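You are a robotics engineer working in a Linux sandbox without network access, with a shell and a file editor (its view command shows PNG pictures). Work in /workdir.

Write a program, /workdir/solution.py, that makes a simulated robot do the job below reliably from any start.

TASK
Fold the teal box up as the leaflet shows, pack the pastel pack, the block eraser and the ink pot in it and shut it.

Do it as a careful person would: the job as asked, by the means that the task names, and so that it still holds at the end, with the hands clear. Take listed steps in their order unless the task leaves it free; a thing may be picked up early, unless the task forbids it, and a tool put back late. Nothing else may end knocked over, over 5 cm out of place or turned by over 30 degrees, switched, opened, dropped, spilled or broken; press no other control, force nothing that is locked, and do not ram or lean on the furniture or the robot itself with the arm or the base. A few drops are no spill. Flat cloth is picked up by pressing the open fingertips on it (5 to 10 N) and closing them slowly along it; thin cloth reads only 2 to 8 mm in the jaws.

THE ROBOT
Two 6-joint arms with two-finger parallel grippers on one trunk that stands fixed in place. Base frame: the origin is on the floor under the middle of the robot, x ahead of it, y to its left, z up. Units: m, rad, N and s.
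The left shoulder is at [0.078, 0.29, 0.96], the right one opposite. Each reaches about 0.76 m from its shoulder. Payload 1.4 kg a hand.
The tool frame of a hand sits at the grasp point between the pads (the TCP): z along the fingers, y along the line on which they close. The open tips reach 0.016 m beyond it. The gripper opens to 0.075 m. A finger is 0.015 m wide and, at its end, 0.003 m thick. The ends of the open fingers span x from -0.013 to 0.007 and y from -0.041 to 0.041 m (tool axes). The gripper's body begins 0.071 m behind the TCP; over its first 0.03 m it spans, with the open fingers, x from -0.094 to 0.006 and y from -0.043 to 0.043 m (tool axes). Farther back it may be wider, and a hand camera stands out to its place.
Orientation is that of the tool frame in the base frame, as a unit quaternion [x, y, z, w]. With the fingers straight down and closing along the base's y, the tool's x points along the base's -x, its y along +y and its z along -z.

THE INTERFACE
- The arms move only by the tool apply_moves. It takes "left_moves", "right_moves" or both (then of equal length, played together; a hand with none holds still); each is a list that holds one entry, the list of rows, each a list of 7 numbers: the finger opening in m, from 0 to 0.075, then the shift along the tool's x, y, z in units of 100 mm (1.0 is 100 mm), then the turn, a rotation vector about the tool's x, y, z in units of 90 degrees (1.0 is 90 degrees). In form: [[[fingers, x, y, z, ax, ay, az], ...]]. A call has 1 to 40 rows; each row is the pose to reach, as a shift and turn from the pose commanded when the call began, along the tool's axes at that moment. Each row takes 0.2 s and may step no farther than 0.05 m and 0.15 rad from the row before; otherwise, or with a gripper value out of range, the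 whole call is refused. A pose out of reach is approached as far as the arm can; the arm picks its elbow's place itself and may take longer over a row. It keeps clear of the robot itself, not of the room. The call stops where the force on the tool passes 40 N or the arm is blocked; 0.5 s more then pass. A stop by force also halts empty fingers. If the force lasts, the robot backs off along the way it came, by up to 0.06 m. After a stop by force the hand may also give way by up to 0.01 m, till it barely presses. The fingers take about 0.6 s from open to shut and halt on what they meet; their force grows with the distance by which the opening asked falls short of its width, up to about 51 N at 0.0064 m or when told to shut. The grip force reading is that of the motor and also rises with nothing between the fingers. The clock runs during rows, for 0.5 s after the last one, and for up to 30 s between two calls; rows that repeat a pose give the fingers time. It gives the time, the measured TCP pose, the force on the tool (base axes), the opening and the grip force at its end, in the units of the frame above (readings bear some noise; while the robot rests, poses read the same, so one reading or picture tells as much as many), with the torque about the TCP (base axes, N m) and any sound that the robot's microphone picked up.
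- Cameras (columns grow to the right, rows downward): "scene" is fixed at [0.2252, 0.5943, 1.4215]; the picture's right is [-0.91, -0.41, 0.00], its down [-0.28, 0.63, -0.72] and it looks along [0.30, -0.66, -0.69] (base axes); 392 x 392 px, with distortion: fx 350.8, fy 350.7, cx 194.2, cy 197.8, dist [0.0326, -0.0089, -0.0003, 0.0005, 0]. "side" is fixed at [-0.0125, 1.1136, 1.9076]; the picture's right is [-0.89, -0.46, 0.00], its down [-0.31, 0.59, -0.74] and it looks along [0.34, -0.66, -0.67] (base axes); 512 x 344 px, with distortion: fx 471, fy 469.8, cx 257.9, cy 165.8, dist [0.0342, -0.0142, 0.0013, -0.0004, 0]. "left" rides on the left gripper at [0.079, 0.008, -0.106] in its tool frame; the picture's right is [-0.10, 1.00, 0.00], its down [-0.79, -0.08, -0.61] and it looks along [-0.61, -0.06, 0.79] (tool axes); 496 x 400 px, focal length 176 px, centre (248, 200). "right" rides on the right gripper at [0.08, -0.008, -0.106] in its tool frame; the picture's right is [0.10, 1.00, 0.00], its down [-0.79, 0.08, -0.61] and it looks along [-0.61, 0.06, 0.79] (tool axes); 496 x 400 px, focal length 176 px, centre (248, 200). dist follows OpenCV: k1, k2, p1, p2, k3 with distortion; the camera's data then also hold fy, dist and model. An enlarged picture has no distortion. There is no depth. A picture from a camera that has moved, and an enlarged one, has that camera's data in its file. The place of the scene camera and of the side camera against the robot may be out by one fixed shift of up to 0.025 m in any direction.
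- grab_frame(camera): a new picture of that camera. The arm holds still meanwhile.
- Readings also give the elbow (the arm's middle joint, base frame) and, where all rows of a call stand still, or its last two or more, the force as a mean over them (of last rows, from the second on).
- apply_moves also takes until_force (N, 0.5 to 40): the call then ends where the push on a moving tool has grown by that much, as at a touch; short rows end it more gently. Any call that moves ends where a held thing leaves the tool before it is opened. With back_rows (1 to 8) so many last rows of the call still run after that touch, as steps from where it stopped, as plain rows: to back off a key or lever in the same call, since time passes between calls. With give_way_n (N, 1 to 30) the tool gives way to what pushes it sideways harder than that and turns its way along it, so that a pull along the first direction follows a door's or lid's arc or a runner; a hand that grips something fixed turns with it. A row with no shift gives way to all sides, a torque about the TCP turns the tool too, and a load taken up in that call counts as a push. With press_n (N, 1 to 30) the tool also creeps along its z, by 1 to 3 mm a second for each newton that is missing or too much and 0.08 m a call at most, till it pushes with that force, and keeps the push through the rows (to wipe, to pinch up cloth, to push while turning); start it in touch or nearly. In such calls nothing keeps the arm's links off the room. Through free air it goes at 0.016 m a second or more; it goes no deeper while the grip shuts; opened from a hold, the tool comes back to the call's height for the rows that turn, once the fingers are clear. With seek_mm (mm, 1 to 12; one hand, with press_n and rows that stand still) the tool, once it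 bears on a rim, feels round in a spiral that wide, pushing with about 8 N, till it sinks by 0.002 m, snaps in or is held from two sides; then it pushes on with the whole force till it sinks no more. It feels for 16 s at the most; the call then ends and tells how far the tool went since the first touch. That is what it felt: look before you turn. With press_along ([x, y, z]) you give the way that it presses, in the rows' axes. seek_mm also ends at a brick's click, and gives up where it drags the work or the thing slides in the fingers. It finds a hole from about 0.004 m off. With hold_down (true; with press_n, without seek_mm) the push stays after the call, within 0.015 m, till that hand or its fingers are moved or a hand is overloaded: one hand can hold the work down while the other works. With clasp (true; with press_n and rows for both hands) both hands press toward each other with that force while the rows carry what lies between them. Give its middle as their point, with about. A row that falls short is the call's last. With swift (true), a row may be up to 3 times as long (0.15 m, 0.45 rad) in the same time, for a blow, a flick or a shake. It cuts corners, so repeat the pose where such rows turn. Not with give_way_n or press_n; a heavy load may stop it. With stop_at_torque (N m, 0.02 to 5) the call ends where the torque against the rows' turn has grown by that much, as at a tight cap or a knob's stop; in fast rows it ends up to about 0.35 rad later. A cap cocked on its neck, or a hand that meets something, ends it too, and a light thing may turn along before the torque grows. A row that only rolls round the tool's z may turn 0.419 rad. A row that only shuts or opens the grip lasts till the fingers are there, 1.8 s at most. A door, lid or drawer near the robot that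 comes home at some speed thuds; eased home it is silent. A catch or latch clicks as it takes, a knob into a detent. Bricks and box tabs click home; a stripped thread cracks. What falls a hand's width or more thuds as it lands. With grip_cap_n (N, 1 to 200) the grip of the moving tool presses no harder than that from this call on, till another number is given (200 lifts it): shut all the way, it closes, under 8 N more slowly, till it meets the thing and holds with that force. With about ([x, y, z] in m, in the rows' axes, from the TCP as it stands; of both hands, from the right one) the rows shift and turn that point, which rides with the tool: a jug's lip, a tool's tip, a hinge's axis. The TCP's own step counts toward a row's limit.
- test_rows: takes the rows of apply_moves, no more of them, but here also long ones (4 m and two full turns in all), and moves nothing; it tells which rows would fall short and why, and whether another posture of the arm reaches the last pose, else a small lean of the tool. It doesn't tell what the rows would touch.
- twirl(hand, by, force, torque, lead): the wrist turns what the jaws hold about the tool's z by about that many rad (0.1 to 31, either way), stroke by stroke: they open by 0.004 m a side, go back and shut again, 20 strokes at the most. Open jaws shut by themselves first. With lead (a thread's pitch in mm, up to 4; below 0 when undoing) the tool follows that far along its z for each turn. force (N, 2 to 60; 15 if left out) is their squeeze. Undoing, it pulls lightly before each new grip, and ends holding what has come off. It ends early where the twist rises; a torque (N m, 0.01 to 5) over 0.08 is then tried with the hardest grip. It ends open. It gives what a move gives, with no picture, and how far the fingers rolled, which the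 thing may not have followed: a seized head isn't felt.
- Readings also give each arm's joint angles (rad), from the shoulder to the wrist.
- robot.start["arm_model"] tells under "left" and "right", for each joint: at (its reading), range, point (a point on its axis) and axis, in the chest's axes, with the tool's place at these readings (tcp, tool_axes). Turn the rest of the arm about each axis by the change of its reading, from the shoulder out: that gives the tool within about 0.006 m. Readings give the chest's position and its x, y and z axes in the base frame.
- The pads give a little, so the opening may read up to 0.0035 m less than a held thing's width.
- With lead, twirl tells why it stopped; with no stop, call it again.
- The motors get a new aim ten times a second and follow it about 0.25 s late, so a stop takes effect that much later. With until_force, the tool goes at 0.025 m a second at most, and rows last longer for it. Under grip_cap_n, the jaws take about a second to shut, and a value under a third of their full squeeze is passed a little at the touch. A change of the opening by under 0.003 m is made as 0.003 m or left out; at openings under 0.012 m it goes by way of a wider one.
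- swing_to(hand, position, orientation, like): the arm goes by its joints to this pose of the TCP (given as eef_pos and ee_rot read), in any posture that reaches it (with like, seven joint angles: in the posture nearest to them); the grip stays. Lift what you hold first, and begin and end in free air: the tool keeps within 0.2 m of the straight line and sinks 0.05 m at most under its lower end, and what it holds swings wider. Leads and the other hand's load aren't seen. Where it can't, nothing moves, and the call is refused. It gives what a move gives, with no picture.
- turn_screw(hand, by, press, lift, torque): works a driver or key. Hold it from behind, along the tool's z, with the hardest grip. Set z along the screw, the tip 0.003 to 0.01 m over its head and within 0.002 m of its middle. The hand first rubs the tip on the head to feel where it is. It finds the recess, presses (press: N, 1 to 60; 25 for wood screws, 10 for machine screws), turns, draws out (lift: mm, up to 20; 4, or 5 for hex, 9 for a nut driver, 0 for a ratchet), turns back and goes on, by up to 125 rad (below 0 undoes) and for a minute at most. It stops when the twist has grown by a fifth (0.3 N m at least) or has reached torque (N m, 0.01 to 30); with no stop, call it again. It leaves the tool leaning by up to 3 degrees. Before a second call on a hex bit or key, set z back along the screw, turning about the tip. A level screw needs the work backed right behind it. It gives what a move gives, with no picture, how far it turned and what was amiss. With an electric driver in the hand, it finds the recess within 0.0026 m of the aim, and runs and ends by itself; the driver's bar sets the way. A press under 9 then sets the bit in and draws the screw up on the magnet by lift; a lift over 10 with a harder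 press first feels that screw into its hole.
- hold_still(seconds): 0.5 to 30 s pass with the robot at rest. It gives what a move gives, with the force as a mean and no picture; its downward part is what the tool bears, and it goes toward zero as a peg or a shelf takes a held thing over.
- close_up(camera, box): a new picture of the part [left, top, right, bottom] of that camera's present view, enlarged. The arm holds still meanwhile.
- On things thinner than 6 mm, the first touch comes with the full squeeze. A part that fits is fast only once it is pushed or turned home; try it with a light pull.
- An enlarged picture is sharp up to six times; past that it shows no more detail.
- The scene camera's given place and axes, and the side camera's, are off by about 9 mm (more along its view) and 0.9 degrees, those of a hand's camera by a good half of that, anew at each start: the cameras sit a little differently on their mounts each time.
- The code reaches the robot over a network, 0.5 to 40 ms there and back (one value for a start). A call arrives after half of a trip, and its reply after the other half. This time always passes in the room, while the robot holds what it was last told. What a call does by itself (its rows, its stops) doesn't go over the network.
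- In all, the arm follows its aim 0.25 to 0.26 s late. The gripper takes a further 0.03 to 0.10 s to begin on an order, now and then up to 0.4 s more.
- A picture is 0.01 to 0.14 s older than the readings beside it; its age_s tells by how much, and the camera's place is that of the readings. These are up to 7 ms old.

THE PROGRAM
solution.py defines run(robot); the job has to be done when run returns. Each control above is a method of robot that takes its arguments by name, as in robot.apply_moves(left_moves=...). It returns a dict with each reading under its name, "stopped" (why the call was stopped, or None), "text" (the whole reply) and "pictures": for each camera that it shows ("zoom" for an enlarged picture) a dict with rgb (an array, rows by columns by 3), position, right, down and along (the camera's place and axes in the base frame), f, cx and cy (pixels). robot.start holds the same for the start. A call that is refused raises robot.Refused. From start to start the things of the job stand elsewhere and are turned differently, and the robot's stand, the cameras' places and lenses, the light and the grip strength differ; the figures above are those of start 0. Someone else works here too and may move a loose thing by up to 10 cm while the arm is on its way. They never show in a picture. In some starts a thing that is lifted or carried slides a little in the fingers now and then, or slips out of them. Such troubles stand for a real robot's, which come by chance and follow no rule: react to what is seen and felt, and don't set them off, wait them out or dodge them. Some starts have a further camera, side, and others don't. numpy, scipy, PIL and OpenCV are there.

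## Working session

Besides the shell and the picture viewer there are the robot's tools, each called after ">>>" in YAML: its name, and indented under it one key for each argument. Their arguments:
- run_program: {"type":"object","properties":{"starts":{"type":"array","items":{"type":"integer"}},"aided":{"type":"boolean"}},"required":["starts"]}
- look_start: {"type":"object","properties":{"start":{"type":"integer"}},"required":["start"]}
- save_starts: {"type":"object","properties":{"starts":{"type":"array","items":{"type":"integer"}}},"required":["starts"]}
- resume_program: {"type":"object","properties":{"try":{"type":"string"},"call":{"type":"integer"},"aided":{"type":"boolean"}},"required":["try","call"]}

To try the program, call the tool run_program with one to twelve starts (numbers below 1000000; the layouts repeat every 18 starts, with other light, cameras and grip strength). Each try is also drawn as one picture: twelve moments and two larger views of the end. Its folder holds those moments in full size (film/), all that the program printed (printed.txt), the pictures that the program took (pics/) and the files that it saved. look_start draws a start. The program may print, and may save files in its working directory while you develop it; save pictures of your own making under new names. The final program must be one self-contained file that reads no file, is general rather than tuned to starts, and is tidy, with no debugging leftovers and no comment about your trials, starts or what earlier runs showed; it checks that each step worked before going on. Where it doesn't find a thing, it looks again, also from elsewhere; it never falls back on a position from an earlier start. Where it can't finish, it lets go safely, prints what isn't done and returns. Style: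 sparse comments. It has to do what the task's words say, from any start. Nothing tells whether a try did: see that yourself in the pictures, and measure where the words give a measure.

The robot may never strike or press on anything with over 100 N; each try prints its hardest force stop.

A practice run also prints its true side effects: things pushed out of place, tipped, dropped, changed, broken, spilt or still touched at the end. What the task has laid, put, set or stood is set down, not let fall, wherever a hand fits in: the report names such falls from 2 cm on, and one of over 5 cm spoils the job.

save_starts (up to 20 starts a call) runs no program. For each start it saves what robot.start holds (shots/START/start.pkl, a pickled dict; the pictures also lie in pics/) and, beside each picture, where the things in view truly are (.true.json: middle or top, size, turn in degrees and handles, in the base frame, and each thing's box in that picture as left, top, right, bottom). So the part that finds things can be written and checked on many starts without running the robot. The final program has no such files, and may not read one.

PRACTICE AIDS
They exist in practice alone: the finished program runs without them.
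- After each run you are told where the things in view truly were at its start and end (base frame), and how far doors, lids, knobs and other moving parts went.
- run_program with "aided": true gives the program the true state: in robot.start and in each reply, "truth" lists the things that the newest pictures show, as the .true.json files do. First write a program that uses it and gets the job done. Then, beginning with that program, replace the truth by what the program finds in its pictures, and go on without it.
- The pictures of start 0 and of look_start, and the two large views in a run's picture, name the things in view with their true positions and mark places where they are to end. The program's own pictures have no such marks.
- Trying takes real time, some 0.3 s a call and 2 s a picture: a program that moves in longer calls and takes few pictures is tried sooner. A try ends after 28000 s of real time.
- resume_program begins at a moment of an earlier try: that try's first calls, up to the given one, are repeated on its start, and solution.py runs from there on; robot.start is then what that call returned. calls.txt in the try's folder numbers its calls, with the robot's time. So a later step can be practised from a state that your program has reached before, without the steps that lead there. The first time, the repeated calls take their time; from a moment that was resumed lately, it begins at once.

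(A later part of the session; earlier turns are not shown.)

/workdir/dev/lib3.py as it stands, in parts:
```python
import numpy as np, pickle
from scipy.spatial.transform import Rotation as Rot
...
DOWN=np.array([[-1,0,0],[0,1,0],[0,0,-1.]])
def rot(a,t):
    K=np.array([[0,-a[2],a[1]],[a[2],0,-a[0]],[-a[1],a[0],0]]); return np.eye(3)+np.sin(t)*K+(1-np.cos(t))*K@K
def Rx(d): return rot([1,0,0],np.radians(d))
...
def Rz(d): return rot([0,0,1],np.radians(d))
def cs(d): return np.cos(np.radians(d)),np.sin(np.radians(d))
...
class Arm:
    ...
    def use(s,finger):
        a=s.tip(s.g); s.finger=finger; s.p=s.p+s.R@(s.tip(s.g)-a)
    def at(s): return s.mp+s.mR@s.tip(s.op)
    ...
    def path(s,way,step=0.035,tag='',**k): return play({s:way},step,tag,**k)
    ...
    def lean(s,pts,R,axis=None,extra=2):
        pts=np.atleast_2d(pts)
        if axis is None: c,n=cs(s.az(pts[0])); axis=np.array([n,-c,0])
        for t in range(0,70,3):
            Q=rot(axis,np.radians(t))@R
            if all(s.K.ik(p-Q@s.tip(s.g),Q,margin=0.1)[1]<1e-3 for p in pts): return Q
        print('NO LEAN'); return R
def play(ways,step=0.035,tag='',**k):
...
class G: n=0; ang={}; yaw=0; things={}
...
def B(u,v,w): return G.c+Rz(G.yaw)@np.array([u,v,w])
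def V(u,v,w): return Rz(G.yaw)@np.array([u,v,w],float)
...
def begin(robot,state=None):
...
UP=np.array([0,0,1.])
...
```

>>> run_program:
  starts: [4,7,8,11,16,9]

```text
start 4: the program ran to its end; ended at 0 s after 12 calls; force stops 0; side effects: none; picture: runs/017_start4/film.png
truly, at the start (base frame, m): teal box middle [0.5, 0.12, 0.741], turned -74.0 degrees; pastel pack middle [0.429, -0.11, 0.748], turned -114.0 degrees; teal box inside top [0.501, 0.12, 0.743], turned -74.0 degrees; block eraser middle [0.705, -0.044, 0.748], turned -92.0 degrees; ink pot middle [0.622, -0.057, 0.755], turned -64.0 degrees; teal box right front ear middle [0.448, -0.023, 0.741], turned to -0.0 degrees (shut 90.0, open 0.0); teal box inner wall middle [0.37, 0.083, 0.741], turned to 0.0 degrees (shut 90.0, open 0.0); teal box left front ear middle [0.382, 0.214, 0.741], turned to -0.0 degrees (shut 90.0, open 0.0); teal box wall top middle [0.393, 0.09, 0.741], turned to -0.0 degrees (shut 90.0, open 0.0); teal box front wall middle [0.417, 0.096, 0.741], turned to -0.0 degrees (shut 90.0, open 0.0); teal box right side middle [0.533, 0.001, 0.741], turned to 0.0 degrees (shut 90.0, open 0.0); teal box left side middle [0.466, 0.238, 0.741], turned to 0.0 degrees (shut 90.0, open 0.0); teal box right back ear middle [0.615, 0.024, 0.741], turned to 0.0 degrees (shut 90.0, open 0.0); teal box left back ear middle [0.548, 0.261, 0.741], turned to 0.0 degrees (shut 90.0, open 0.0); teal box back wall middle [0.582, 0.143, 0.741], turned to -0.0 degrees (shut 90.0, open 0.0); folded red t-shirt middle [0.545, 0.42, 0.771], turned -89.0 degrees
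truly, at the end (base frame, m): teal box middle [0.5, 0.12, 0.741], turned -74.0 degrees; pastel pack middle [0.429, -0.11, 0.748], turned -114.0 degrees; teal box inside top [0.501, 0.12, 0.743], turned -74.0 degrees; block eraser middle [0.705, -0.044, 0.748], turned -92.0 degrees; ink pot middle [0.622, -0.057, 0.755], turned -64.0 degrees; teal box right front ear middle [0.448, -0.023, 0.741], turned to -0.0 degrees (shut 90.0, open 0.0); teal box inner wall middle [0.37, 0.083, 0.741], turned to 0.0 degrees (shut 90.0, open 0.0); teal box left front ear middle [0.382, 0.214, 0.741], turned to -0.0 degrees (shut 90.0, open 0.0); teal box wall top middle [0.393, 0.09, 0.741], turned to -0.0 degrees (shut 90.0, open 0.0); teal box front wall middle [0.417, 0.096, 0.741], turned to -0.0 degrees (shut 90.0, open 0.0); teal box right side middle [0.533, 0.001, 0.741], turned to 0.0 degrees (shut 90.0, open 0.0); teal box left side middle [0.466, 0.238, 0.741], turned to 0.0 degrees (shut 90.0, open 0.0); teal box right back ear middle [0.615, 0.024, 0.741], turned to 0.0 degrees (shut 90.0, open 0.0); teal box left back ear middle [0.548, 0.261, 0.741], turned to 0.0 degrees (shut 90.0, open 0.0); teal box back wall middle [0.582, 0.143, 0.741], turned to -0.0 degrees (shut 90.0, open 0.0); folded red t-shirt middle [0.545, 0.42, 0.771], turned -89.0 degrees
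truly, parts that move: teal box right front ear turns from 90 (shut) to 0 (open) degrees: -0 at the start, -0 to -0 on the way, -0 at the end; teal box inner wall turns from 90 (shut) to 0 (open) degrees: 0 at the start, 0 to 0 on the way, 0 at the end; teal box left front ear turns from 90 (shut) to 0 (open) degrees: -0 at the start, -0 to -0 on the way, -0 at the end; teal box wall top turns from 90 (shut) to 0 (open) degrees: -0 at the start, -0 to -0 on the way, -0 at the end; teal box front wall turns from 90 (shut) to 0 (open) degrees: -0 at the start, -0 to -0 on the way, -0 at the end; teal box right side turns from 90 (shut) to 0 (open) degrees: 0 at the start, 0 to 0 on the way, 0 at the end; teal box left side turns from 90 (shut) to 0 (open) degrees: 0 at the start, 0 to 0 on the way, 0 at the end; teal box right back ear turns from 90 (shut) to 0 (open) degrees: 0 at the start, 0 to 0 on the way, 0 at the end
[ 0.26 -0.4   0.7 ]B [ 0.16 -0.4   0.8 ]B [ 0.22 -0.4   0.76]B [0.12 0.   0.87]B
[ 0.26 -0.25  0.7 ]B [ 0.2  -0.25  0.8 ]B [ 0.22 -0.25  0.76]B [0.12 0.   0.87]B
[ 0.26 -0.1   0.7 ]B [ 0.16 -0.1   0.8 ]B [ 0.22 -0.1   0.76]B [ 0.12 -0.1   0.87]B

start 7: the program ran to its end; ended at 0 s after 12 calls; force stops 0; side effects: none; picture: runs/017_start7/film.png
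truly, at the start (base frame, m): teal box middle [0.362, 0.113, 0.741], turned -115.0 degrees; pastel pack middle [0.26, -0.142, 0.748], turned 105.0 degrees; teal box inside top [0.364, 0.112, 0.743], turned -115.0 degrees; block eraser middle [0.543, -0.131, 0.748], turned 146.0 degrees; ink pot middle [0.404, -0.105, 0.755], turned 149.0 degrees; teal box front wall middle [0.284, 0.149, 0.741], turned to -0.0 degrees (shut 90.0, open 0.0); teal box wall top middle [0.262, 0.159, 0.741], turned to -0.0 degrees (shut 90.0, open 0.0); teal box inner wall middle [0.24, 0.17, 0.741], turned to 0.0 degrees (shut 90.0, open 0.0); teal box right front ear middle [0.231, 0.038, 0.741], turned to -0.0 degrees (shut 90.0, open 0.0); teal box right side middle [0.31, 0.001, 0.741], turned to 0.0 degrees (shut 90.0, open 0.0); teal box back wall middle [0.44, 0.077, 0.741], turned to -0.0 degrees (shut 90.0, open 0.0); teal box left front ear middle [0.334, 0.261, 0.741], turned to -0.0 degrees (shut 90.0, open 0.0); teal box left side middle [0.414, 0.225, 0.741], turned to 0.0 degrees (shut 90.0, open 0.0); teal box right back ear middle [0.388, -0.034, 0.741], turned to 0.0 degrees (shut 90.0, open 0.0); teal box left back ear middle [0.491, 0.189, 0.741], turned to 0.0 degrees (shut 90.0, open 0.0); teal box lid middle [0.513, 0.043, 0.741], turned to -0.0 degrees (shut 90.0, open 0.0)
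truly, at the end (base frame, m): teal box middle [0.362, 0.113, 0.741], turned -115.0 degrees; pastel pack middle [0.26, -0.142, 0.748], turned 105.0 degrees; teal box inside top [0.364, 0.112, 0.743], turned -115.0 degrees; block eraser middle [0.543, -0.131, 0.748], turned 146.0 degrees; ink pot middle [0.404, -0.105, 0.755], turned 149.0 degrees; teal box front wall middle [0.284, 0.149, 0.741], turned to -0.0 degrees (shut 90.0, open 0.0); teal box wall top middle [0.262, 0.159, 0.741], turned to -0.0 degrees (shut 90.0, open 0.0); teal box inner wall middle [0.24, 0.17, 0.741], turned to 0.0 degrees (shut 90.0, open 0.0); teal box right front ear middle [0.231, 0.038, 0.741], turned to -0.0 degrees (shut 90.0, open 0.0); teal box right side middle [0.31, 0.001, 0.741], turned to 0.0 degrees (shut 90.0, open 0.0); teal box back wall middle [0.44, 0.077, 0.741], turned to -0.0 degrees (shut 90.0, open 0.0); teal box left front ear middle [0.334, 0.261, 0.741], turned to -0.0 degrees (shut 90.0, open 0.0); teal box left side middle [0.414, 0.225, 0.741], turned to 0.0 degrees (shut 90.0, open 0.0); teal box right back ear middle [0.388, -0.034, 0.741], turned to 0.0 degrees (shut 90.0, open 0.0); teal box left back ear middle [0.491, 0.189, 0.741], turned to 0.0 degrees (shut 90.0, open 0.0); teal box lid middle [0.513, 0.043, 0.741], turned to -0.0 degrees (shut 90.0, open 0.0)
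truly, parts that move: teal box front wall turns from 90 (shut) to 0 (open) degrees: -0 at the start, -0 to -0 on the way, -0 at the end; teal box wall top turns from 90 (shut) to 0 (open) degrees: -0 at the start, -0 to -0 on the way, -0 at the end; teal box inner wall turns from 90 (shut) to 0 (open) degrees: 0 at the start, 0 to 0 on the way, 0 at the end; teal box right front ear turns from 90 (shut) to 0 (open) degrees: -0 at the start, -0 to -0 on the way, -0 at the end; teal box right side turns from 90 (shut) to 0 (open) degrees: 0 at the start, 0 to 0 on the way, 0 at the end; teal box back wall turns from 90 (shut) to 0 (open) degrees: -0 at the start, -0 to -0 on the way, -0 at the end; teal box left front ear turns from 90 (shut) to 0 (open) degrees: -0 at the start, -0 to -0 on the way, -0 at the end; teal box left side turns from 90 (shut) to 0 (open) degrees: 0 at the start, 0 to 0 on the way, 0 at the end
[ 0.26 -0.4   0.7 ]B [ 0.16 -0.4   0.8 ]B [ 0.22 -0.4   0.76]B [0.12 0.   0.87]B
[ 0.26 -0.25  0.7 ]B [ 0.2  -0.25  0.8 ]B [ 0.22 -0.25  0.76]B [0.12 0.   0.87]B
[ 0.26 -0.1   0.7 ]B [ 0.16 -0.1   0.8 ]B [ 0.22 -0.1   0.76]B [ 0.12 -0.1   0.87]B

start 8: the program ran to its end; ended at 0 s after 12 calls; force stops 0; side effects: none; picture: runs/017_start8/film.png
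truly, at the start (base frame, m): teal box middle [0.493, 0.11, 0.742], turned 109.0 degrees; pastel pack middle [0.267, -0.105, 0.748], turned -75.0 degrees; teal box inside top [0.491, 0.11, 0.743], turned 109.0 degrees; block eraser middle [0.416, -0.108, 0.748], turned -75.0 degrees; ink pot middle [0.491, -0.092, 0.755], turned -27.0 degrees; teal box right back ear middle [0.372, 0.198, 0.742], turned to 0.0 degrees (shut 90.0, open 0.0); teal box right lid wing middle [0.296, 0.161, 0.742], turned to 0.0 degrees (shut 90.0, open 0.0); teal box right side middle [0.452, 0.227, 0.742], turned to -0.0 degrees (shut 90.0, open 0.0); teal box back wall middle [0.412, 0.082, 0.742], turned to -0.0 degrees (shut 90.0, open 0.0); teal box lid middle [0.336, 0.056, 0.742], turned to 0.1 degrees (shut 90.0, open 0.0); teal box left lid wing middle [0.37, -0.052, 0.742], turned to 0.0 degrees (shut 90.0, open 0.0); teal box lid flap middle [0.264, 0.031, 0.742], turned to -0.0 degrees (shut 90.0, open 0.0); teal box right front ear middle [0.535, 0.255, 0.742], turned to -0.0 degrees (shut 90.0, open 0.0); folded red t-shirt middle [0.395, 0.42, 0.771], turned -89.0 degrees; teal box left back ear middle [0.453, -0.034, 0.742], turned to 0.0 degrees (shut 90.0, open 0.0); teal box front wall middle [0.574, 0.139, 0.742], turned to -0.1 degrees (shut 90.0, open 0.0)
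truly, at the end (base frame, m): teal box middle [0.493, 0.11, 0.742], turned 109.0 degrees; pastel pack middle [0.267, -0.105, 0.748], turned -75.0 degrees; teal box inside top [0.491, 0.11, 0.743], turned 109.0 degrees; block eraser middle [0.416, -0.108, 0.748], turned -75.0 degrees; ink pot middle [0.491, -0.092, 0.755], turned -27.0 degrees; teal box right back ear middle [0.372, 0.198, 0.742], turned to 0.0 degrees (shut 90.0, open 0.0); teal box right lid wing middle [0.296, 0.161, 0.742], turned to 0.0 degrees (shut 90.0, open 0.0); teal box right side middle [0.452, 0.227, 0.742], turned to -0.0 degrees (shut 90.0, open 0.0); teal box back wall middle [0.412, 0.082, 0.742], turned to -0.0 degrees (shut 90.0, open 0.0); teal box lid middle [0.336, 0.056, 0.742], turned to 0.1 degrees (shut 90.0, open 0.0); teal box left lid wing middle [0.37, -0.052, 0.742], turned to 0.0 degrees (shut 90.0, open 0.0); teal box lid flap middle [0.264, 0.031, 0.742], turned to -0.0 degrees (shut 90.0, open 0.0); teal box right front ear middle [0.535, 0.255, 0.742], turned to -0.0 degrees (shut 90.0, open 0.0); folded red t-shirt middle [0.395, 0.42, 0.771], turned -89.0 degrees; teal box left back ear middle [0.453, -0.034, 0.742], turned to 0.0 degrees (shut 90.0, open 0.0); teal box front wall middle [0.574, 0.139, 0.742], turned to -0.1 degrees (shut 90.0, open 0.0)
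truly, parts that move: teal box right back ear turns from 90 (shut) to 0 (open) degrees: 0 at the start, 0 to 0 on the way, 0 at the end; teal box right lid wing turns from 90 (shut) to 0 (open) degrees: 0 at the start, 0 to 0 on the way, 0 at the end; teal box right side turns from 90 (shut) to 0 (open) degrees: -0 at the start, -0 to -0 on the way, -0 at the end; teal box back wall turns from 90 (shut) to 0 (open) degrees: -0 at the start, -0 to -0 on the way, -0 at the end; teal box lid turns from 90 (shut) to 0 (open) degrees: 0.1 at the start, 0.1 to 0.1 on the way, 0.1 at the end; teal box left lid wing turns from 90 (shut) to 0 (open) degrees: 0 at the start, 0 to 0 on the way, 0 at the end; teal box lid flap turns from 90 (shut) to 0 (open) degrees: -0 at the start, -0 to -0 on the way, -0 at the end; teal box right front ear turns from 90 (shut) to 0 (open) degrees: -0 at the start, -0 to -0 on the way, -0 at the end
[ 0.26 -0.4   0.7 ]B [ 0.16 -0.4   0.8 ]B [ 0.22 -0.4   0.76]B [0.12 0.   0.87]B
[ 0.26 -0.25  0.7 ]B [ 0.2  -0.25  0.8 ]B [ 0.22 -0.25  0.76]B [0.12 0.   0.87]B
[ 0.26 -0.1   0.7 ]B [ 0.16 -0.1   0.8 ]B [ 0.22 -0.1   0.76]B [ 0.12 -0.1   0.87]B

start 11: the program ran to its end; ended at 0 s after 12 calls; force stops 0; side effects: none; picture: runs/017_start11/film.png
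truly, at the start (base frame, m): teal box middle [0.314, 0.078, 0.741], turned -88.0 degrees; pastel pack middle [0.311, -0.136, 0.748], turned -70.0 degrees; teal box inside top [0.316, 0.078, 0.743], turned -88.0 degrees; block eraser middle [0.223, -0.132, 0.748], turned -16.0 degrees; ink pot middle [0.503, -0.103, 0.755], turned -67.0 degrees; teal box left back ear middle [0.395, 0.204, 0.741], turned to 0.0 degrees (shut 90.0, open 0.0); teal box left side middle [0.31, 0.201, 0.741], turned to 0.0 degrees (shut 90.0, open 0.0); teal box back wall middle [0.4, 0.081, 0.741], turned to -0.0 degrees (shut 90.0, open 0.0); teal box left lid wing middle [0.479, 0.196, 0.741], turned to 0.0 degrees (shut 90.0, open 0.0); teal box left front ear middle [0.222, 0.198, 0.741], turned to -0.0 degrees (shut 90.0, open 0.0); teal box right side middle [0.318, -0.045, 0.741], turned to 0.0 degrees (shut 90.0, open 0.0); teal box lid middle [0.48, 0.083, 0.741], turned to -0.0 degrees (shut 90.0, open 0.0); teal box right back ear middle [0.403, -0.042, 0.741], turned to 0.0 degrees (shut 90.0, open 0.0); teal box front wall middle [0.228, 0.075, 0.741], turned to -0.0 degrees (shut 90.0, open 0.0); teal box wall top middle [0.204, 0.075, 0.741], turned to -0.0 degrees (shut 90.0, open 0.0); teal box right front ear middle [0.23, -0.048, 0.741], turned to -0.0 degrees (shut 90.0, open 0.0)
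truly, at the end (base frame, m): teal box middle [0.314, 0.078, 0.741], turned -88.0 degrees; pastel pack middle [0.311, -0.136, 0.748], turned -70.0 degrees; teal box inside top [0.316, 0.078, 0.743], turned -88.0 degrees; block eraser middle [0.223, -0.132, 0.748], turned -16.0 degrees; ink pot middle [0.503, -0.103, 0.755], turned -67.0 degrees; teal box left back ear middle [0.395, 0.204, 0.741], turned to 0.0 degrees (shut 90.0, open 0.0); teal box left side middle [0.31, 0.201, 0.741], turned to 0.0 degrees (shut 90.0, open 0.0); teal box back wall middle [0.4, 0.081, 0.741], turned to -0.0 degrees (shut 90.0, open 0.0); teal box left lid wing middle [0.479, 0.196, 0.741], turned to 0.0 degrees (shut 90.0, open 0.0); teal box left front ear middle [0.222, 0.198, 0.741], turned to -0.0 degrees (shut 90.0, open 0.0); teal box right side middle [0.318, -0.045, 0.741], turned to 0.0 degrees (shut 90.0, open 0.0); teal box lid middle [0.48, 0.083, 0.741], turned to -0.0 degrees (shut 90.0, open 0.0); teal box right back ear middle [0.403, -0.042, 0.741], turned to 0.0 degrees (shut 90.0, open 0.0); teal box front wall middle [0.228, 0.075, 0.741], turned to -0.0 degrees (shut 90.0, open 0.0); teal box wall top middle [0.204, 0.075, 0.741], turned to -0.0 degrees (shut 90.0, open 0.0); teal box right front ear middle [0.23, -0.048, 0.741], turned to -0.0 degrees (shut 90.0, open 0.0)
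truly, parts that move: teal box left back ear turns from 90 (shut) to 0 (open) degrees: 0 at the start, 0 to 0 on the way, 0 at the end; teal box left side turns from 90 (shut) to 0 (open) degrees: 0 at the start, 0 to 0 on the way, 0 at the end; teal box back wall turns from 90 (shut) to 0 (open) degrees: -0 at the start, -0 to -0 on the way, -0 at the end; teal box left lid wing turns from 90 (shut) to 0 (open) degrees: 0 at the start, 0 to 0 on the way, 0 at the end; teal box left front ear turns from 90 (shut) to 0 (open) degrees: -0 at the start, -0 to -0 on the way, -0 at the end; teal box right side turns from 90 (shut) to 0 (open) degrees: 0 at the start, 0 to 0 on the way, 0 at the end; teal box lid turns from 90 (shut) to 0 (open) degrees: -0 at the start, -0 to -0 on the way, -0 at the end; teal box right back ear turns from 90 (shut) to 0 (open) degrees: 0 at the start, 0 to 0 on the way, 0 at the end
[ 0.26 -0.4   0.7 ]B [ 0.16 -0.4   0.8 ]B [ 0.22 -0.4   0.76]B [0.12 0.   0.87]B
[ 0.26 -0.25  0.7 ]B [ 0.2  -0.25  0.8 ]B [ 0.22 -0.25  0.76]B [0.12 0.   0.87]B
[ 0.26 -0.1   0.7 ]B [ 0.16 -0.1   0.8 ]B [ 0.22 -0.1   0.76]B [ 0.12 -0.1   0.87]B

start 16: the program ran to its end; ended at 0 s after 12 calls; force stops 0; side effects: none; picture: runs/017_start16/film.png
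truly, at the start (base frame, m): teal box middle [0.284, 0.128, 0.741], turned -83.0 degrees; pastel pack middle [0.255, -0.095, 0.748], turned -92.0 degrees; teal box inside top [0.285, 0.128, 0.743], turned -83.0 degrees; block eraser middle [0.361, -0.113, 0.748], turned 58.0 degrees; ink pot middle [0.473, -0.073, 0.755], turned -172.0 degrees; teal box back wall middle [0.369, 0.138, 0.741], turned to -0.0 degrees (shut 90.0, open 0.0); teal box left back ear middle [0.354, 0.26, 0.741], turned to 0.0 degrees (shut 90.0, open 0.0); teal box lid middle [0.449, 0.147, 0.741], turned to -0.0 degrees (shut 90.0, open 0.0); teal box left side middle [0.27, 0.25, 0.741], turned to 0.0 degrees (shut 90.0, open 0.0); teal box left lid wing middle [0.439, 0.259, 0.741], turned to 0.0 degrees (shut 90.0, open 0.0); teal box right front ear middle [0.21, -0.005, 0.741], turned to -0.0 degrees (shut 90.0, open 0.0); teal box front wall middle [0.198, 0.118, 0.741], turned to -0.0 degrees (shut 90.0, open 0.0); teal box right side middle [0.298, 0.005, 0.741], turned to 0.0 degrees (shut 90.0, open 0.0); teal box right back ear middle [0.382, 0.015, 0.741], turned to 0.0 degrees (shut 90.0, open 0.0); teal box lid flap middle [0.524, 0.155, 0.741], turned to 0.0 degrees (shut 90.0, open 0.0); teal box left front ear middle [0.182, 0.24, 0.741], turned to -0.0 degrees (shut 90.0, open 0.0)
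truly, at the end (base frame, m): teal box middle [0.284, 0.128, 0.741], turned -83.0 degrees; pastel pack middle [0.255, -0.095, 0.748], turned -92.0 degrees; teal box inside top [0.285, 0.128, 0.743], turned -83.0 degrees; block eraser middle [0.361, -0.113, 0.748], turned 58.0 degrees; ink pot middle [0.473, -0.073, 0.755], turned -172.0 degrees; teal box back wall middle [0.369, 0.138, 0.741], turned to -0.0 degrees (shut 90.0, open 0.0); teal box left back ear middle [0.354, 0.26, 0.741], turned to 0.0 degrees (shut 90.0, open 0.0); teal box lid middle [0.449, 0.147, 0.741], turned to -0.0 degrees (shut 90.0, open 0.0); teal box left side middle [0.27, 0.25, 0.741], turned to 0.0 degrees (shut 90.0, open 0.0); teal box left lid wing middle [0.439, 0.259, 0.741], turned to 0.0 degrees (shut 90.0, open 0.0); teal box right front ear middle [0.21, -0.005, 0.741], turned to -0.0 degrees (shut 90.0, open 0.0); teal box front wall middle [0.198, 0.118, 0.741], turned to -0.0 degrees (shut 90.0, open 0.0); teal box right side middle [0.298, 0.005, 0.741], turned to 0.0 degrees (shut 90.0, open 0.0); teal box right back ear middle [0.382, 0.015, 0.741], turned to 0.0 degrees (shut 90.0, open 0.0); teal box lid flap middle [0.524, 0.155, 0.741], turned to 0.0 degrees (shut 90.0, open 0.0); teal box left front ear middle [0.182, 0.24, 0.741], turned to -0.0 degrees (shut 90.0, open 0.0)
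truly, parts that move: teal box back wall turns from 90 (shut) to 0 (open) degrees: -0 at the start, -0 to -0 on the way, -0 at the end; teal box left back ear turns from 90 (shut) to 0 (open) degrees: 0 at the start, 0 to 0 on the way, 0 at the end; teal box lid turns from 90 (shut) to 0 (open) degrees: -0 at the start, -0 to -0 on the way, -0 at the end; teal box left side turns from 90 (shut) to 0 (open) degrees: 0 at the start, 0 to 0 on the way, 0 at the end; teal box left lid wing turns from 90 (shut) to 0 (open) degrees: 0 at the start, 0 to 0 on the way, 0 at the end; teal box right front ear turns from 90 (shut) to 0 (open) degrees: -0 at the start, -0 to -0 on the way, -0 at the end; teal box front wall turns from 90 (shut) to 0 (open) degrees: -0 at the start, -0 to -0 on the way, -0 at the end; teal box right side turns from 90 (shut) to 0 (open) degrees: 0 at the start, 0 to 0 on the way, 0 at the end
[ 0.26 -0.4   0.7 ]B [ 0.16 -0.4   0.8 ]B [ 0.22 -0.4   0.76]B [0.12 0.   0.87]B
[ 0.26 -0.25  0.7 ]B [ 0.2  -0.25  0.8 ]B [ 0.22 -0.25  0.76]B [0.12 0.   0.87]B
[ 0.26 -0.1   0.7 ]B [ 0.16 -0.1   0.8 ]B [ 0.22 -0.1   0.76]B [ 0.12 -0.1   0.87]B

start 9: the program ran to its end; ended at 0 s after 12 calls; force stops 0; side effects: none; picture: runs/017_start9/film.png
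truly, at the start (base frame, m): teal box middle [0.346, -0.006, 0.741], turned -104.0 degrees; pastel pack middle [0.305, -0.228, 0.748], turned -155.0 degrees; teal box inside top [0.348, -0.007, 0.743], turned -104.0 degrees; block eraser middle [0.383, -0.197, 0.748], turned -40.0 degrees; ink pot middle [0.463, -0.232, 0.755], turned -175.0 degrees; teal box front wall middle [0.263, 0.014, 0.741], turned to -0.0 degrees (shut 90.0, open 0.0); teal box wall top middle [0.239, 0.02, 0.741], turned to -0.0 degrees (shut 90.0, open 0.0); teal box inner wall middle [0.215, 0.026, 0.741], turned to -0.0 degrees (shut 90.0, open 0.0); teal box left front ear middle [0.29, 0.134, 0.741], turned to -0.0 degrees (shut 90.0, open 0.0); teal box left side middle [0.376, 0.113, 0.741], turned to 0.0 degrees (shut 90.0, open 0.0); teal box right front ear middle [0.231, -0.105, 0.741], turned to -0.0 degrees (shut 90.0, open 0.0); teal box right side middle [0.317, -0.126, 0.741], turned to 0.0 degrees (shut 90.0, open 0.0); teal box back wall middle [0.429, -0.027, 0.741], turned to -0.0 degrees (shut 90.0, open 0.0); teal box right back ear middle [0.399, -0.146, 0.741], turned to 0.0 degrees (shut 90.0, open 0.0); teal box left back ear middle [0.458, 0.093, 0.741], turned to 0.0 degrees (shut 90.0, open 0.0); teal box right lid wing middle [0.483, -0.156, 0.741], turned to 0.0 degrees (shut 90.0, open 0.0)
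truly, at the end (base frame, m): teal box middle [0.346, -0.006, 0.741], turned -104.0 degrees; pastel pack middle [0.305, -0.228, 0.748], turned -155.0 degrees; teal box inside top [0.348, -0.007, 0.743], turned -104.0 degrees; block eraser middle [0.383, -0.197, 0.748], turned -40.0 degrees; ink pot middle [0.463, -0.232, 0.755], turned -175.0 degrees; teal box front wall middle [0.263, 0.014, 0.741], turned to -0.0 degrees (shut 90.0, open 0.0); teal box wall top middle [0.239, 0.02, 0.741], turned to -0.0 degrees (shut 90.0, open 0.0); teal box inner wall middle [0.215, 0.026, 0.741], turned to -0.0 degrees (shut 90.0, open 0.0); teal box left front ear middle [0.29, 0.134, 0.741], turned to -0.0 degrees (shut 90.0, open 0.0); teal box left side middle [0.376, 0.113, 0.741], turned to 0.0 degrees (shut 90.0, open 0.0); teal box right front ear middle [0.231, -0.105, 0.741], turned to -0.0 degrees (shut 90.0, open 0.0); teal box right side middle [0.317, -0.126, 0.741], turned to 0.0 degrees (shut 90.0, open 0.0); teal box back wall middle [0.429, -0.027, 0.741], turned to -0.0 degrees (shut 90.0, open 0.0); teal box right back ear middle [0.399, -0.146, 0.741], turned to 0.0 degrees (shut 90.0, open 0.0); teal box left back ear middle [0.458, 0.093, 0.741], turned to 0.0 degrees (shut 90.0, open 0.0); teal box right lid wing middle [0.483, -0.156, 0.741], turned to 0.0 degrees (shut 90.0, open 0.0)
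truly, parts that move: teal box front wall turns from 90 (shut) to 0 (open) degrees: -0 at the start, -0 to -0 on the way, -0 at the end; teal box wall top turns from 90 (shut) to 0 (open) degrees: -0 at the start, -0 to -0 on the way, -0 at the end; teal box inner wall turns from 90 (shut) to 0 (open) degrees: -0 at the start, -0 to -0 on the way, -0 at the end; teal box left front ear turns from 90 (shut) to 0 (open) degrees: -0 at the start, -0 to -0 on the way, -0 at the end; teal box left side turns from 90 (shut) to 0 (open) degrees: 0 at the start, 0 to 0 on the way, 0 at the end; teal box right front ear turns from 90 (shut) to 0 (open) degrees: -0 at the start, -0 to -0 on the way, -0 at the end; teal box right side turns from 90 (shut) to 0 (open) degrees: 0 at the start, 0 to 0 on the way, 0 at the end; teal box back wall turns from 90 (shut) to 0 (open) degrees: -0 at the start, -0 to -0 on the way, -0 at the end
[ 0.26 -0.4   0.7 ]B [ 0.16 -0.4   0.8 ]B [ 0.22 -0.4   0.76]B [0.12 0.   1.  ]r
[ 0.26 -0.25  0.7 ]B [ 0.2  -0.25  0.8 ]B [ 0.22 -0.25  0.76]B [0.12 0.   1.  ]r
[ 0.26 -0.1   0.7 ]B [ 0.28 -0.1   0.8 ]r [ 0.36 -0.1   0.76]r [ 0.12 -0.1   0.94]r
```

```bash
cd /workdir
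cat > dev/e12.py <<'E'
def safe(a): return dict(p=a.p+max(0,0.82-a.p[2])*UP,f=Z)
def lift(s,P,tilt,follow,N=25,g=0.07):
    print('VARIANT',s,P,tilt,follow)
    a,h=(G.L,G.R) if s>0 else (G.R,G.L)
    n=V(0,s,0); Lw=0.044
    R=a.lean([B(0,s*0.17,0),B(0,s*0.13,0.06)],Rz(G.yaw)@Rx(-s*tilt)@DOWN,axis=V(0,-1,0))
    a.use(1 if R[:,1]@n>0 else -1); h.use(0)
    ph=B(0.0,-s*0.06,0)
    Rh=h.lean([ph,ph+0.08*UP],Rz(G.yaw)@Rx(s*15)@DOWN,axis=V(0,-1,0))
    E=B(0,s*0.1455,0)
    play({a:[safe(a),dict(p=E+0.013*n+0.06*UP,R=R,g=g),dict(p=E+0.013*n+0.002*UP,step=0.02),dict(f=-5*UP)],
          h:[safe(h),dict(p=ph+0.06*UP,R=Rh,g=0),dict(p=ph+0.005*UP),dict(f=-N*UP)]},tag='down')
    play({a:[dict(p=E+0.002*UP,f=-P*n-5*UP,n=6)],h:[dict(f=-N*UP+0.6*P*n)]},tag='touch')
    d=(a.at()-a.p)@n
    if d<-0.03: print('MISSED')
    else:
        E=a.at(); H=E-Lw*n; t=0; want=0
        for k in range(8):
            want=min(want+(4 if k==0 else 9),t+14); tf=(t+want)/2
            c,sn=cs(tf)
            a.path([dict(p=H+Lw*(cs(want)[0]*n+cs(want)[1]*UP),R=rot(np.cross(n,UP),np.radians(follow*want))@R,f=-P*(c*n+sn*UP)+(1.5 if k==0 else 3)*(c*UP-sn*n),n=4)],tag='lift%d'%want)
            d=a.at()-H; t=np.degrees(np.arctan2(d[2],d@n))
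            if np.linalg.norm(a.at()-a.p)>0.028: print('SLIP'); break
            if t>45: break
    play({a:[dict(f=Z),dict(p=B(0,s*0.165,0.06),R=R)],h:[dict(f=Z),dict(p=ph+0.06*UP)]},tag='off')
def run(robot):
    L,R=begin(robot)
    v={411:(12,10,0),399:(12,10,0.7),391:(15,5,0),392:(15,12,0.7)}[round(G.c[0]*1000)]
    lift(1,*v)
    lift(-1,*v)
E
cat dev/lib3.py dev/e12.py > solution.py; cat > dev/show.sh <<'E'
#!/bin/bash
for d in /workdir/runs/$1_start*; do echo "== $d"; cat $d/printed.txt; done
E
chmod +x dev/show.sh; sed -i 's/^import numpy as np, pickle/import numpy as np, pickle, builtins\ndef print(*a):\n    with open("log.txt","a") as f: builtins.print(*a,file=f)/' dev/lib3.py; sed -i 's/printed.txt/log.txt/' dev/show.sh; cat dev/lib3.py dev/e12.py > solution.py
```

```text
(no output)
```

>>> run_program:
  starts: [0,13,15,17]
  aided: true

```text
start 0: the program ran to its end; ended at 34 s after 19 calls; force stops 0; side effects: none; picture: runs/018_start0/film.png
truly, at the start (base frame, m): teal box middle [0.411, 0.104, 0.741], turned -85.0 degrees; pastel pack middle [0.433, -0.11, 0.748], turned -36.0 degrees; teal box inside top [0.413, 0.104, 0.743], turned -85.0 degrees; block eraser middle [0.319, -0.12, 0.748], turned 38.0 degrees; ink pot middle [0.638, -0.056, 0.755], turned 167.0 degrees; teal box wall top middle [0.301, 0.094, 0.741], turned to -0.0 degrees (shut 90.0, open 0.0); teal box front wall middle [0.326, 0.096, 0.741], turned to -0.0 degrees (shut 90.0, open 0.0); teal box inner wall middle [0.276, 0.092, 0.741], turned to 0.0 degrees (shut 90.0, open 0.0); teal box left front ear middle [0.313, 0.219, 0.741], turned to -0.0 degrees (shut 90.0, open 0.0); teal box right front ear middle [0.334, -0.026, 0.741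], turned to -0.0 degrees (shut 90.0, open 0.0); teal box left side middle [0.4, 0.227, 0.741], turned to 0.0 degrees (shut 90.0, open 0.0); teal box right side middle [0.422, -0.019, 0.741], turned to 0.0 degrees (shut 90.0, open 0.0); teal box back wall middle [0.496, 0.111, 0.741], turned to -0.0 degrees (shut 90.0, open 0.0); teal box left back ear middle [0.485, 0.234, 0.741], turned to 0.0 degrees (shut 90.0, open 0.0); teal box right back ear middle [0.506, -0.011, 0.741], turned to 0.0 degrees (shut 90.0, open 0.0); teal box lid middle [0.577, 0.118, 0.741], turned to -0.0 degrees (shut 90.0, open 0.0)
truly, at the end (base frame, m): teal box middle [0.411, 0.104, 0.742], turned -85.0 degrees; pastel pack middle [0.433, -0.112, 0.748], turned -36.0 degrees; teal box inside top [0.413, 0.104, 0.743], turned -85.0 degrees; block eraser middle [0.319, -0.12, 0.748], turned 38.0 degrees; ink pot middle [0.638, -0.056, 0.755], turned 167.0 degrees; teal box right side middle [0.422, -0.017, 0.75], turned to 23.4 degrees (shut 90.0, open 0.0); teal box left side middle [0.4, 0.225, 0.75], turned to 22.3 degrees (shut 90.0, open 0.0); teal box right back ear middle [0.506, -0.009, 0.75], turned to 0.0 degrees (shut 90.0, open 0.0); teal box right front ear middle [0.334, -0.025, 0.75], turned to 0.0 degrees (shut 90.0, open 0.0); teal box back wall middle [0.496, 0.111, 0.742], turned to 0.0 degrees (shut 90.0, open 0.0); teal box left back ear middle [0.485, 0.232, 0.75], turned to 0.0 degrees (shut 90.0, open 0.0); teal box front wall middle [0.326, 0.096, 0.742], turned to 0.0 degrees (shut 90.0, open 0.0); teal box left front ear middle [0.313, 0.217, 0.75], turned to -0.0 degrees (shut 90.0, open 0.0); teal box wall top middle [0.301, 0.094, 0.742], turned to 0.0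 degrees (shut 90.0, open 0.0); teal box inner wall middle [0.276, 0.092, 0.742], turned to 0.0 degrees (shut 90.0, open 0.0); teal box right lid wing middle [0.589, 0.006, 0.742], turned to 0.0 degrees (shut 90.0, open 0.0)
truly, parts that move: teal box wall top turns from 90 (shut) to 0 (open) degrees: -0 at the start, -0 to -0 on the way, 0 at the end; teal box front wall turns from 90 (shut) to 0 (open) degrees: -0 at the start, -0 to -0 on the way, 0 at the end; teal box inner wall turns from 90 (shut) to 0 (open) degrees: 0 at the start, 0 to 0 on the way, 0 at the end; teal box left front ear turns from 90 (shut) to 0 (open) degrees: -0 at the start, -0 to -0 on the way, -0 at the end; teal box right front ear turns from 90 (shut) to 0 (open) degrees: -0 at the start, -0 to -0 on the way, 0 at the end; teal box left side turns from 90 (shut) to 0 (open) degrees: 0 at the start, 0 to 48.3 on the way, 22.3 at the end; teal box right side turns from 90 (shut) to 0 (open) degrees: 0 at the start, 0 to 50.9 on the way, 23.4 at the end; teal box back wall turns from 90 (shut) to 0 (open) degrees: -0 at the start, -0 to -0 on the way, 0 at the end

start 13: the program ran to its end; ended at 23 s after 15 calls; force stops 1, the hardest at 42 N; side effects: kit box is still touched; picture: runs/018_start13/film.png
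truly, at the start (base frame, m): teal box middle [0.392, 0.167, 0.742], turned -108.0 degrees; pastel pack middle [0.302, -0.051, 0.748], turned 155.0 degrees; teal box inside top [0.394, 0.166, 0.743], turned -108.0 degrees; block eraser middle [0.578, -0.058, 0.748], turned -28.0 degrees; ink pot middle [0.397, -0.092, 0.755], turned 95.0 degrees; teal box front wall middle [0.311, 0.193, 0.742], turned to -0.1 degrees (shut 90.0, open 0.0); teal box wall top middle [0.287, 0.201, 0.742], turned to 0.0 degrees (shut 90.0, open 0.0); teal box inner wall middle [0.264, 0.209, 0.742], turned to 0.0 degrees (shut 90.0, open 0.0); teal box left front ear middle [0.347, 0.311, 0.742], turned to -0.0 degrees (shut 90.0, open 0.0); teal box left side middle [0.431, 0.284, 0.742], turned to -0.0 degrees (shut 90.0, open 0.0); teal box right front ear middle [0.27, 0.077, 0.742], turned to -0.0 degrees (shut 90.0, open 0.0); teal box back wall middle [0.474, 0.14, 0.742], turned to -0.0 degrees (shut 90.0, open 0.0); teal box right side middle [0.354, 0.05, 0.742], turned to -0.0 degrees (shut 90.0, open 0.0); teal box left back ear middle [0.511, 0.257, 0.742], turned to 0.0 degrees (shut 90.0, open 0.0); folded red t-shirt middle [0.395, 0.42, 0.771], turned -89.0 degrees; teal box right back ear middle [0.435, 0.023, 0.742], turned to 0.0 degrees (shut 90.0, open 0.0)
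truly, at the end (base frame, m): teal box middle [0.395, 0.179, 0.741], turned -106.0 degrees; pastel pack middle [0.302, -0.051, 0.748], turned 155.0 degrees; teal box inside top [0.397, 0.179, 0.743], turned -106.0 degrees; block eraser middle [0.578, -0.058, 0.748], turned -28.0 degrees; ink pot middle [0.397, -0.092, 0.755], turned 95.0 degrees; teal box front wall middle [0.312, 0.203, 0.742], turned to 0.0 degrees (shut 90.0, open 0.0); teal box wall top middle [0.289, 0.21, 0.742], turned to 0.0 degrees (shut 90.0, open 0.0); teal box right side middle [0.361, 0.061, 0.742], turned to 0.0 degrees (shut 90.0, open 0.0); teal box back wall middle [0.477, 0.156, 0.741], turned to 0.0 degrees (shut 90.0, open 0.0); teal box inner wall middle [0.265, 0.217, 0.742], turned to 0.0 degrees (shut 90.0, open 0.0); teal box right front ear middle [0.276, 0.085, 0.742], turned to 0.2 degrees (shut 90.0, open 0.0); teal box right back ear middle [0.443, 0.038, 0.742], turned to 0.7 degrees (shut 90.0, open 0.0); teal box left side middle [0.429, 0.298, 0.742], turned to 0.1 degrees (shut 90.0, open 0.0); teal box left front ear middle [0.345, 0.322, 0.742], turned to -0.0 degrees (shut 90.0, open 0.0); teal box left back ear middle [0.511, 0.274, 0.742], turned to 0.0 degrees (shut 90.0, open 0.0); teal box lid middle [0.555, 0.133, 0.742], turned to -0.0 degrees (shut 90.0, open 0.0)
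truly, parts that move: teal box front wall turns from 90 (shut) to 0 (open) degrees: -0.1 at the start, -0.1 to 0.1 on the way, 0 at the end; teal box wall top turns from 90 (shut) to 0 (open) degrees: 0 at the start, 0 to 0 on the way, 0 at the end; teal box inner wall turns from 90 (shut) to 0 (open) degrees: 0 at the start, 0 to 0 on the way, 0 at the end; teal box left front ear turns from 90 (shut) to 0 (open) degrees: -0 at the start, -0 to -0 on the way, -0 at the end; teal box left side turns from 90 (shut) to 0 (open) degrees: -0 at the start, -0 to 9.5 on the way, 0.1 at the end; teal box right front ear turns from 90 (shut) to 0 (open) degrees: -0 at the start, -0 to 0.2 on the way, 0.2 at the end; teal box back wall turns from 90 (shut) to 0 (open) degrees: -0 at the start, -0 to -0 on the way, 0 at the end; teal box right side turns from 90 (shut) to 0 (open) degrees: -0 at the start, -0.1 to -0 on the way, 0 at the end

start 15: the program ran to its end; ended at 23 s after 14 calls; force stops 0; side effects: kit box right side is still touched; picture: runs/018_start15/film.png
truly, at the start (base frame, m): teal box middle [0.399, 0.13, 0.741], turned -80.0 degrees; pastel pack middle [0.305, -0.082, 0.748], turned -77.0 degrees; teal box inside top [0.401, 0.13, 0.743], turned -80.0 degrees; block eraser middle [0.453, -0.114, 0.748], turned 121.0 degrees; ink pot middle [0.527, -0.081, 0.755], turned 158.0 degrees; teal box front wall middle [0.315, 0.114, 0.741], turned to -0.0 degrees (shut 90.0, open 0.0); teal box wall top middle [0.29, 0.11, 0.741], turned to -0.0 degrees (shut 90.0, open 0.0); teal box inner wall middle [0.266, 0.105, 0.741], turned to 0.0 degrees (shut 90.0, open 0.0); teal box left front ear middle [0.29, 0.235, 0.741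], turned to -0.0 degrees (shut 90.0, open 0.0); teal box right front ear middle [0.335, -0.007, 0.741], turned to -0.0 degrees (shut 90.0, open 0.0); teal box left side middle [0.377, 0.251, 0.741], turned to 0.0 degrees (shut 90.0, open 0.0); teal box right side middle [0.421, 0.009, 0.741], turned to 0.0 degrees (shut 90.0, open 0.0); teal box back wall middle [0.483, 0.145, 0.741], turned to -0.0 degrees (shut 90.0, open 0.0); teal box left back ear middle [0.461, 0.266, 0.741], turned to 0.0 degrees (shut 90.0, open 0.0); teal box right back ear middle [0.505, 0.024, 0.741], turned to 0.0 degrees (shut 90.0, open 0.0); teal box lid middle [0.562, 0.16, 0.741], turned to -0.0 degrees (shut 90.0, open 0.0)
truly, at the end (base frame, m): teal box middle [0.392, 0.065, 0.741], turned -75.0 degrees; pastel pack middle [0.301, -0.113, 0.748], turned -107.0 degrees; teal box inside top [0.393, 0.066, 0.743], turned -75.0 degrees; block eraser middle [0.453, -0.114, 0.748], turned 121.0 degrees; ink pot middle [0.527, -0.081, 0.755], turned 158.0 degrees; teal box right side middle [0.424, -0.054, 0.742], turned to 0.0 degrees (shut 90.0, open 0.0); teal box right front ear middle [0.34, -0.077, 0.742], turned to 0.8 degrees (shut 90.0, open 0.0); teal box left side middle [0.359, 0.184, 0.746], turned to 11.2 degrees (shut 90.0, open 0.0); teal box left back ear middle [0.442, 0.206, 0.746], turned to 0.0 degrees (shut 90.0, open 0.0); teal box right back ear middle [0.506, -0.031, 0.742], turned to 0.1 degrees (shut 90.0, open 0.0); teal box front wall middle [0.309, 0.043, 0.741], turned to 0.0 degrees (shut 90.0, open 0.0); teal box back wall middle [0.475, 0.088, 0.742], turned to -0.0 degrees (shut 90.0, open 0.0); teal box wall top middle [0.285, 0.036, 0.741], turned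 to -0.0 degrees (shut 90.0, open 0.0); teal box inner wall middle [0.262, 0.03, 0.741], turned to 0.0 degrees (shut 90.0, open 0.0); teal box left front ear middle [0.275, 0.16, 0.746], turned to -0.0 degrees (shut 90.0, open 0.0); teal box left lid wing middle [0.525, 0.219, 0.742], turned to 0.0 degrees (shut 90.0, open 0.0)
truly, parts that move: teal box front wall turns from 90 (shut) to 0 (open) degrees: -0 at the start, -0 to -0 on the way, 0 at the end; teal box wall top turns from 90 (shut) to 0 (open) degrees: -0 at the start, -0 to -0 on the way, -0 at the end; teal box inner wall turns from 90 (shut) to 0 (open) degrees: 0 at the start, 0 to 0 on the way, 0 at the end; teal box left front ear turns from 90 (shut) to 0 (open) degrees: -0 at the start, -0 to -0 on the way, -0 at the end; teal box right front ear turns from 90 (shut) to 0 (open) degrees: -0 at the start, -0 to 0.8 on the way, 0.8 at the end; teal box left side turns from 90 (shut) to 0 (open) degrees: 0 at the start, 0 to 29 on the way, 11.2 at the end; teal box right side turns from 90 (shut) to 0 (open) degrees: 0 at the start, 0 to 0.1 on the way, 0 at the end; teal box back wall turns from 90 (shut) to 0 (open) degrees: -0 at the start, -0 to -0 on the way, -0 at the end

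start 17: the program ran to its end; ended at 35 s after 20 calls; force stops 0; side effects: none; picture: runs/018_start17/film.png
truly, at the start (base frame, m): teal box middle [0.391, 0.117, 0.741], turned -77.0 degrees; pastel pack middle [0.288, -0.115, 0.748], turned 97.0 degrees; teal box inside top [0.393, 0.117, 0.743], turned -77.0 degrees; block eraser middle [0.521, -0.116, 0.748], turned -92.0 degrees; ink pot middle [0.432, -0.088, 0.755], turned -40.0 degrees; teal box right front ear middle [0.334, -0.023, 0.741], turned to -0.0 degrees (shut 90.0, open 0.0); teal box left front ear middle [0.277, 0.216, 0.741], turned to -0.0 degrees (shut 90.0, open 0.0); teal box front wall middle [0.308, 0.097, 0.741], turned to -0.0 degrees (shut 90.0, open 0.0); teal box wall top middle [0.283, 0.091, 0.741], turned to -0.0 degrees (shut 90.0, open 0.0); teal box inner wall middle [0.26, 0.086, 0.741], turned to 0.0 degrees (shut 90.0, open 0.0); teal box left side middle [0.362, 0.237, 0.741], turned to 0.0 degrees (shut 90.0, open 0.0); teal box right side middle [0.419, -0.003, 0.741], turned to 0.0 degrees (shut 90.0, open 0.0); teal box left back ear middle [0.445, 0.256, 0.741], turned to 0.0 degrees (shut 90.0, open 0.0); teal box back wall middle [0.474, 0.137, 0.741], turned to -0.0 degrees (shut 90.0, open 0.0); teal box right back ear middle [0.502, 0.017, 0.741], turned to 0.0 degrees (shut 90.0, open 0.0); folded red t-shirt middle [0.395, 0.42, 0.771], turned -89.0 degrees
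truly, at the end (base frame, m): teal box middle [0.391, 0.117, 0.742], turned -77.0 degrees; pastel pack middle [0.288, -0.115, 0.748], turned 97.0 degrees; teal box inside top [0.392, 0.118, 0.743], turned -77.0 degrees; block eraser middle [0.521, -0.116, 0.748], turned -92.0 degrees; ink pot middle [0.432, -0.088, 0.755], turned -40.0 degrees; teal box right side middle [0.419, -0.003, 0.742], turned to 0.0 degrees (shut 90.0, open 0.0); teal box left side middle [0.363, 0.235, 0.751], turned to 25.2 degrees (shut 90.0, open 0.0); teal box right front ear middle [0.334, -0.023, 0.742], turned to 0.0 degrees (shut 90.0, open 0.0); teal box right back ear middle [0.502, 0.017, 0.742], turned to 0.0 degrees (shut 90.0, open 0.0); teal box left back ear middle [0.446, 0.254, 0.751], turned to 0.0 degrees (shut 90.0, open 0.0); teal box back wall middle [0.474, 0.137, 0.742], turned to -0.0 degrees (shut 90.0, open 0.0); teal box left front ear middle [0.278, 0.215, 0.751], turned to 0.0 degrees (shut 90.0, open 0.0); teal box front wall middle [0.307, 0.097, 0.742], turned to 0.0 degrees (shut 90.0, open 0.0); teal box wall top middle [0.283, 0.092, 0.742], turned to -0.0 degrees (shut 90.0, open 0.0); teal box inner wall middle [0.259, 0.086, 0.742], turned to -0.0 degrees (shut 90.0, open 0.0); teal box left lid wing middle [0.529, 0.266, 0.742], turned to 0.0 degrees (shut 90.0, open 0.0)
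truly, parts that move: teal box right front ear turns from 90 (shut) to 0 (open) degrees: -0 at the start, -0 to -0 on the way, 0 at the end; teal box left front ear turns from 90 (shut) to 0 (open) degrees: -0 at the start, -0 to -0 on the way, 0 at the end; teal box front wall turns from 90 (shut) to 0 (open) degrees: -0 at the start, -0 to -0 on the way, 0 at the end; teal box wall top turns from 90 (shut) to 0 (open) degrees: -0 at the start, -0 to -0 on the way, -0 at the end; teal box inner wall turns from 90 (shut) to 0 (open) degrees: 0 at the start, 0 to 0 on the way, -0 at the end; teal box left side turns from 90 (shut) to 0 (open) degrees: 0 at the start, 0 to 53.1 on the way, 25.2 at the end; teal box right side turns from 90 (shut) to 0 (open) degrees: 0 at the start, 0 to 9.7 on the way, 0 at the end; teal box left back ear turns from 90 (shut) to 0 (open) degrees: 0 at the start, 0 to 0 on the way, 0 at the end
```

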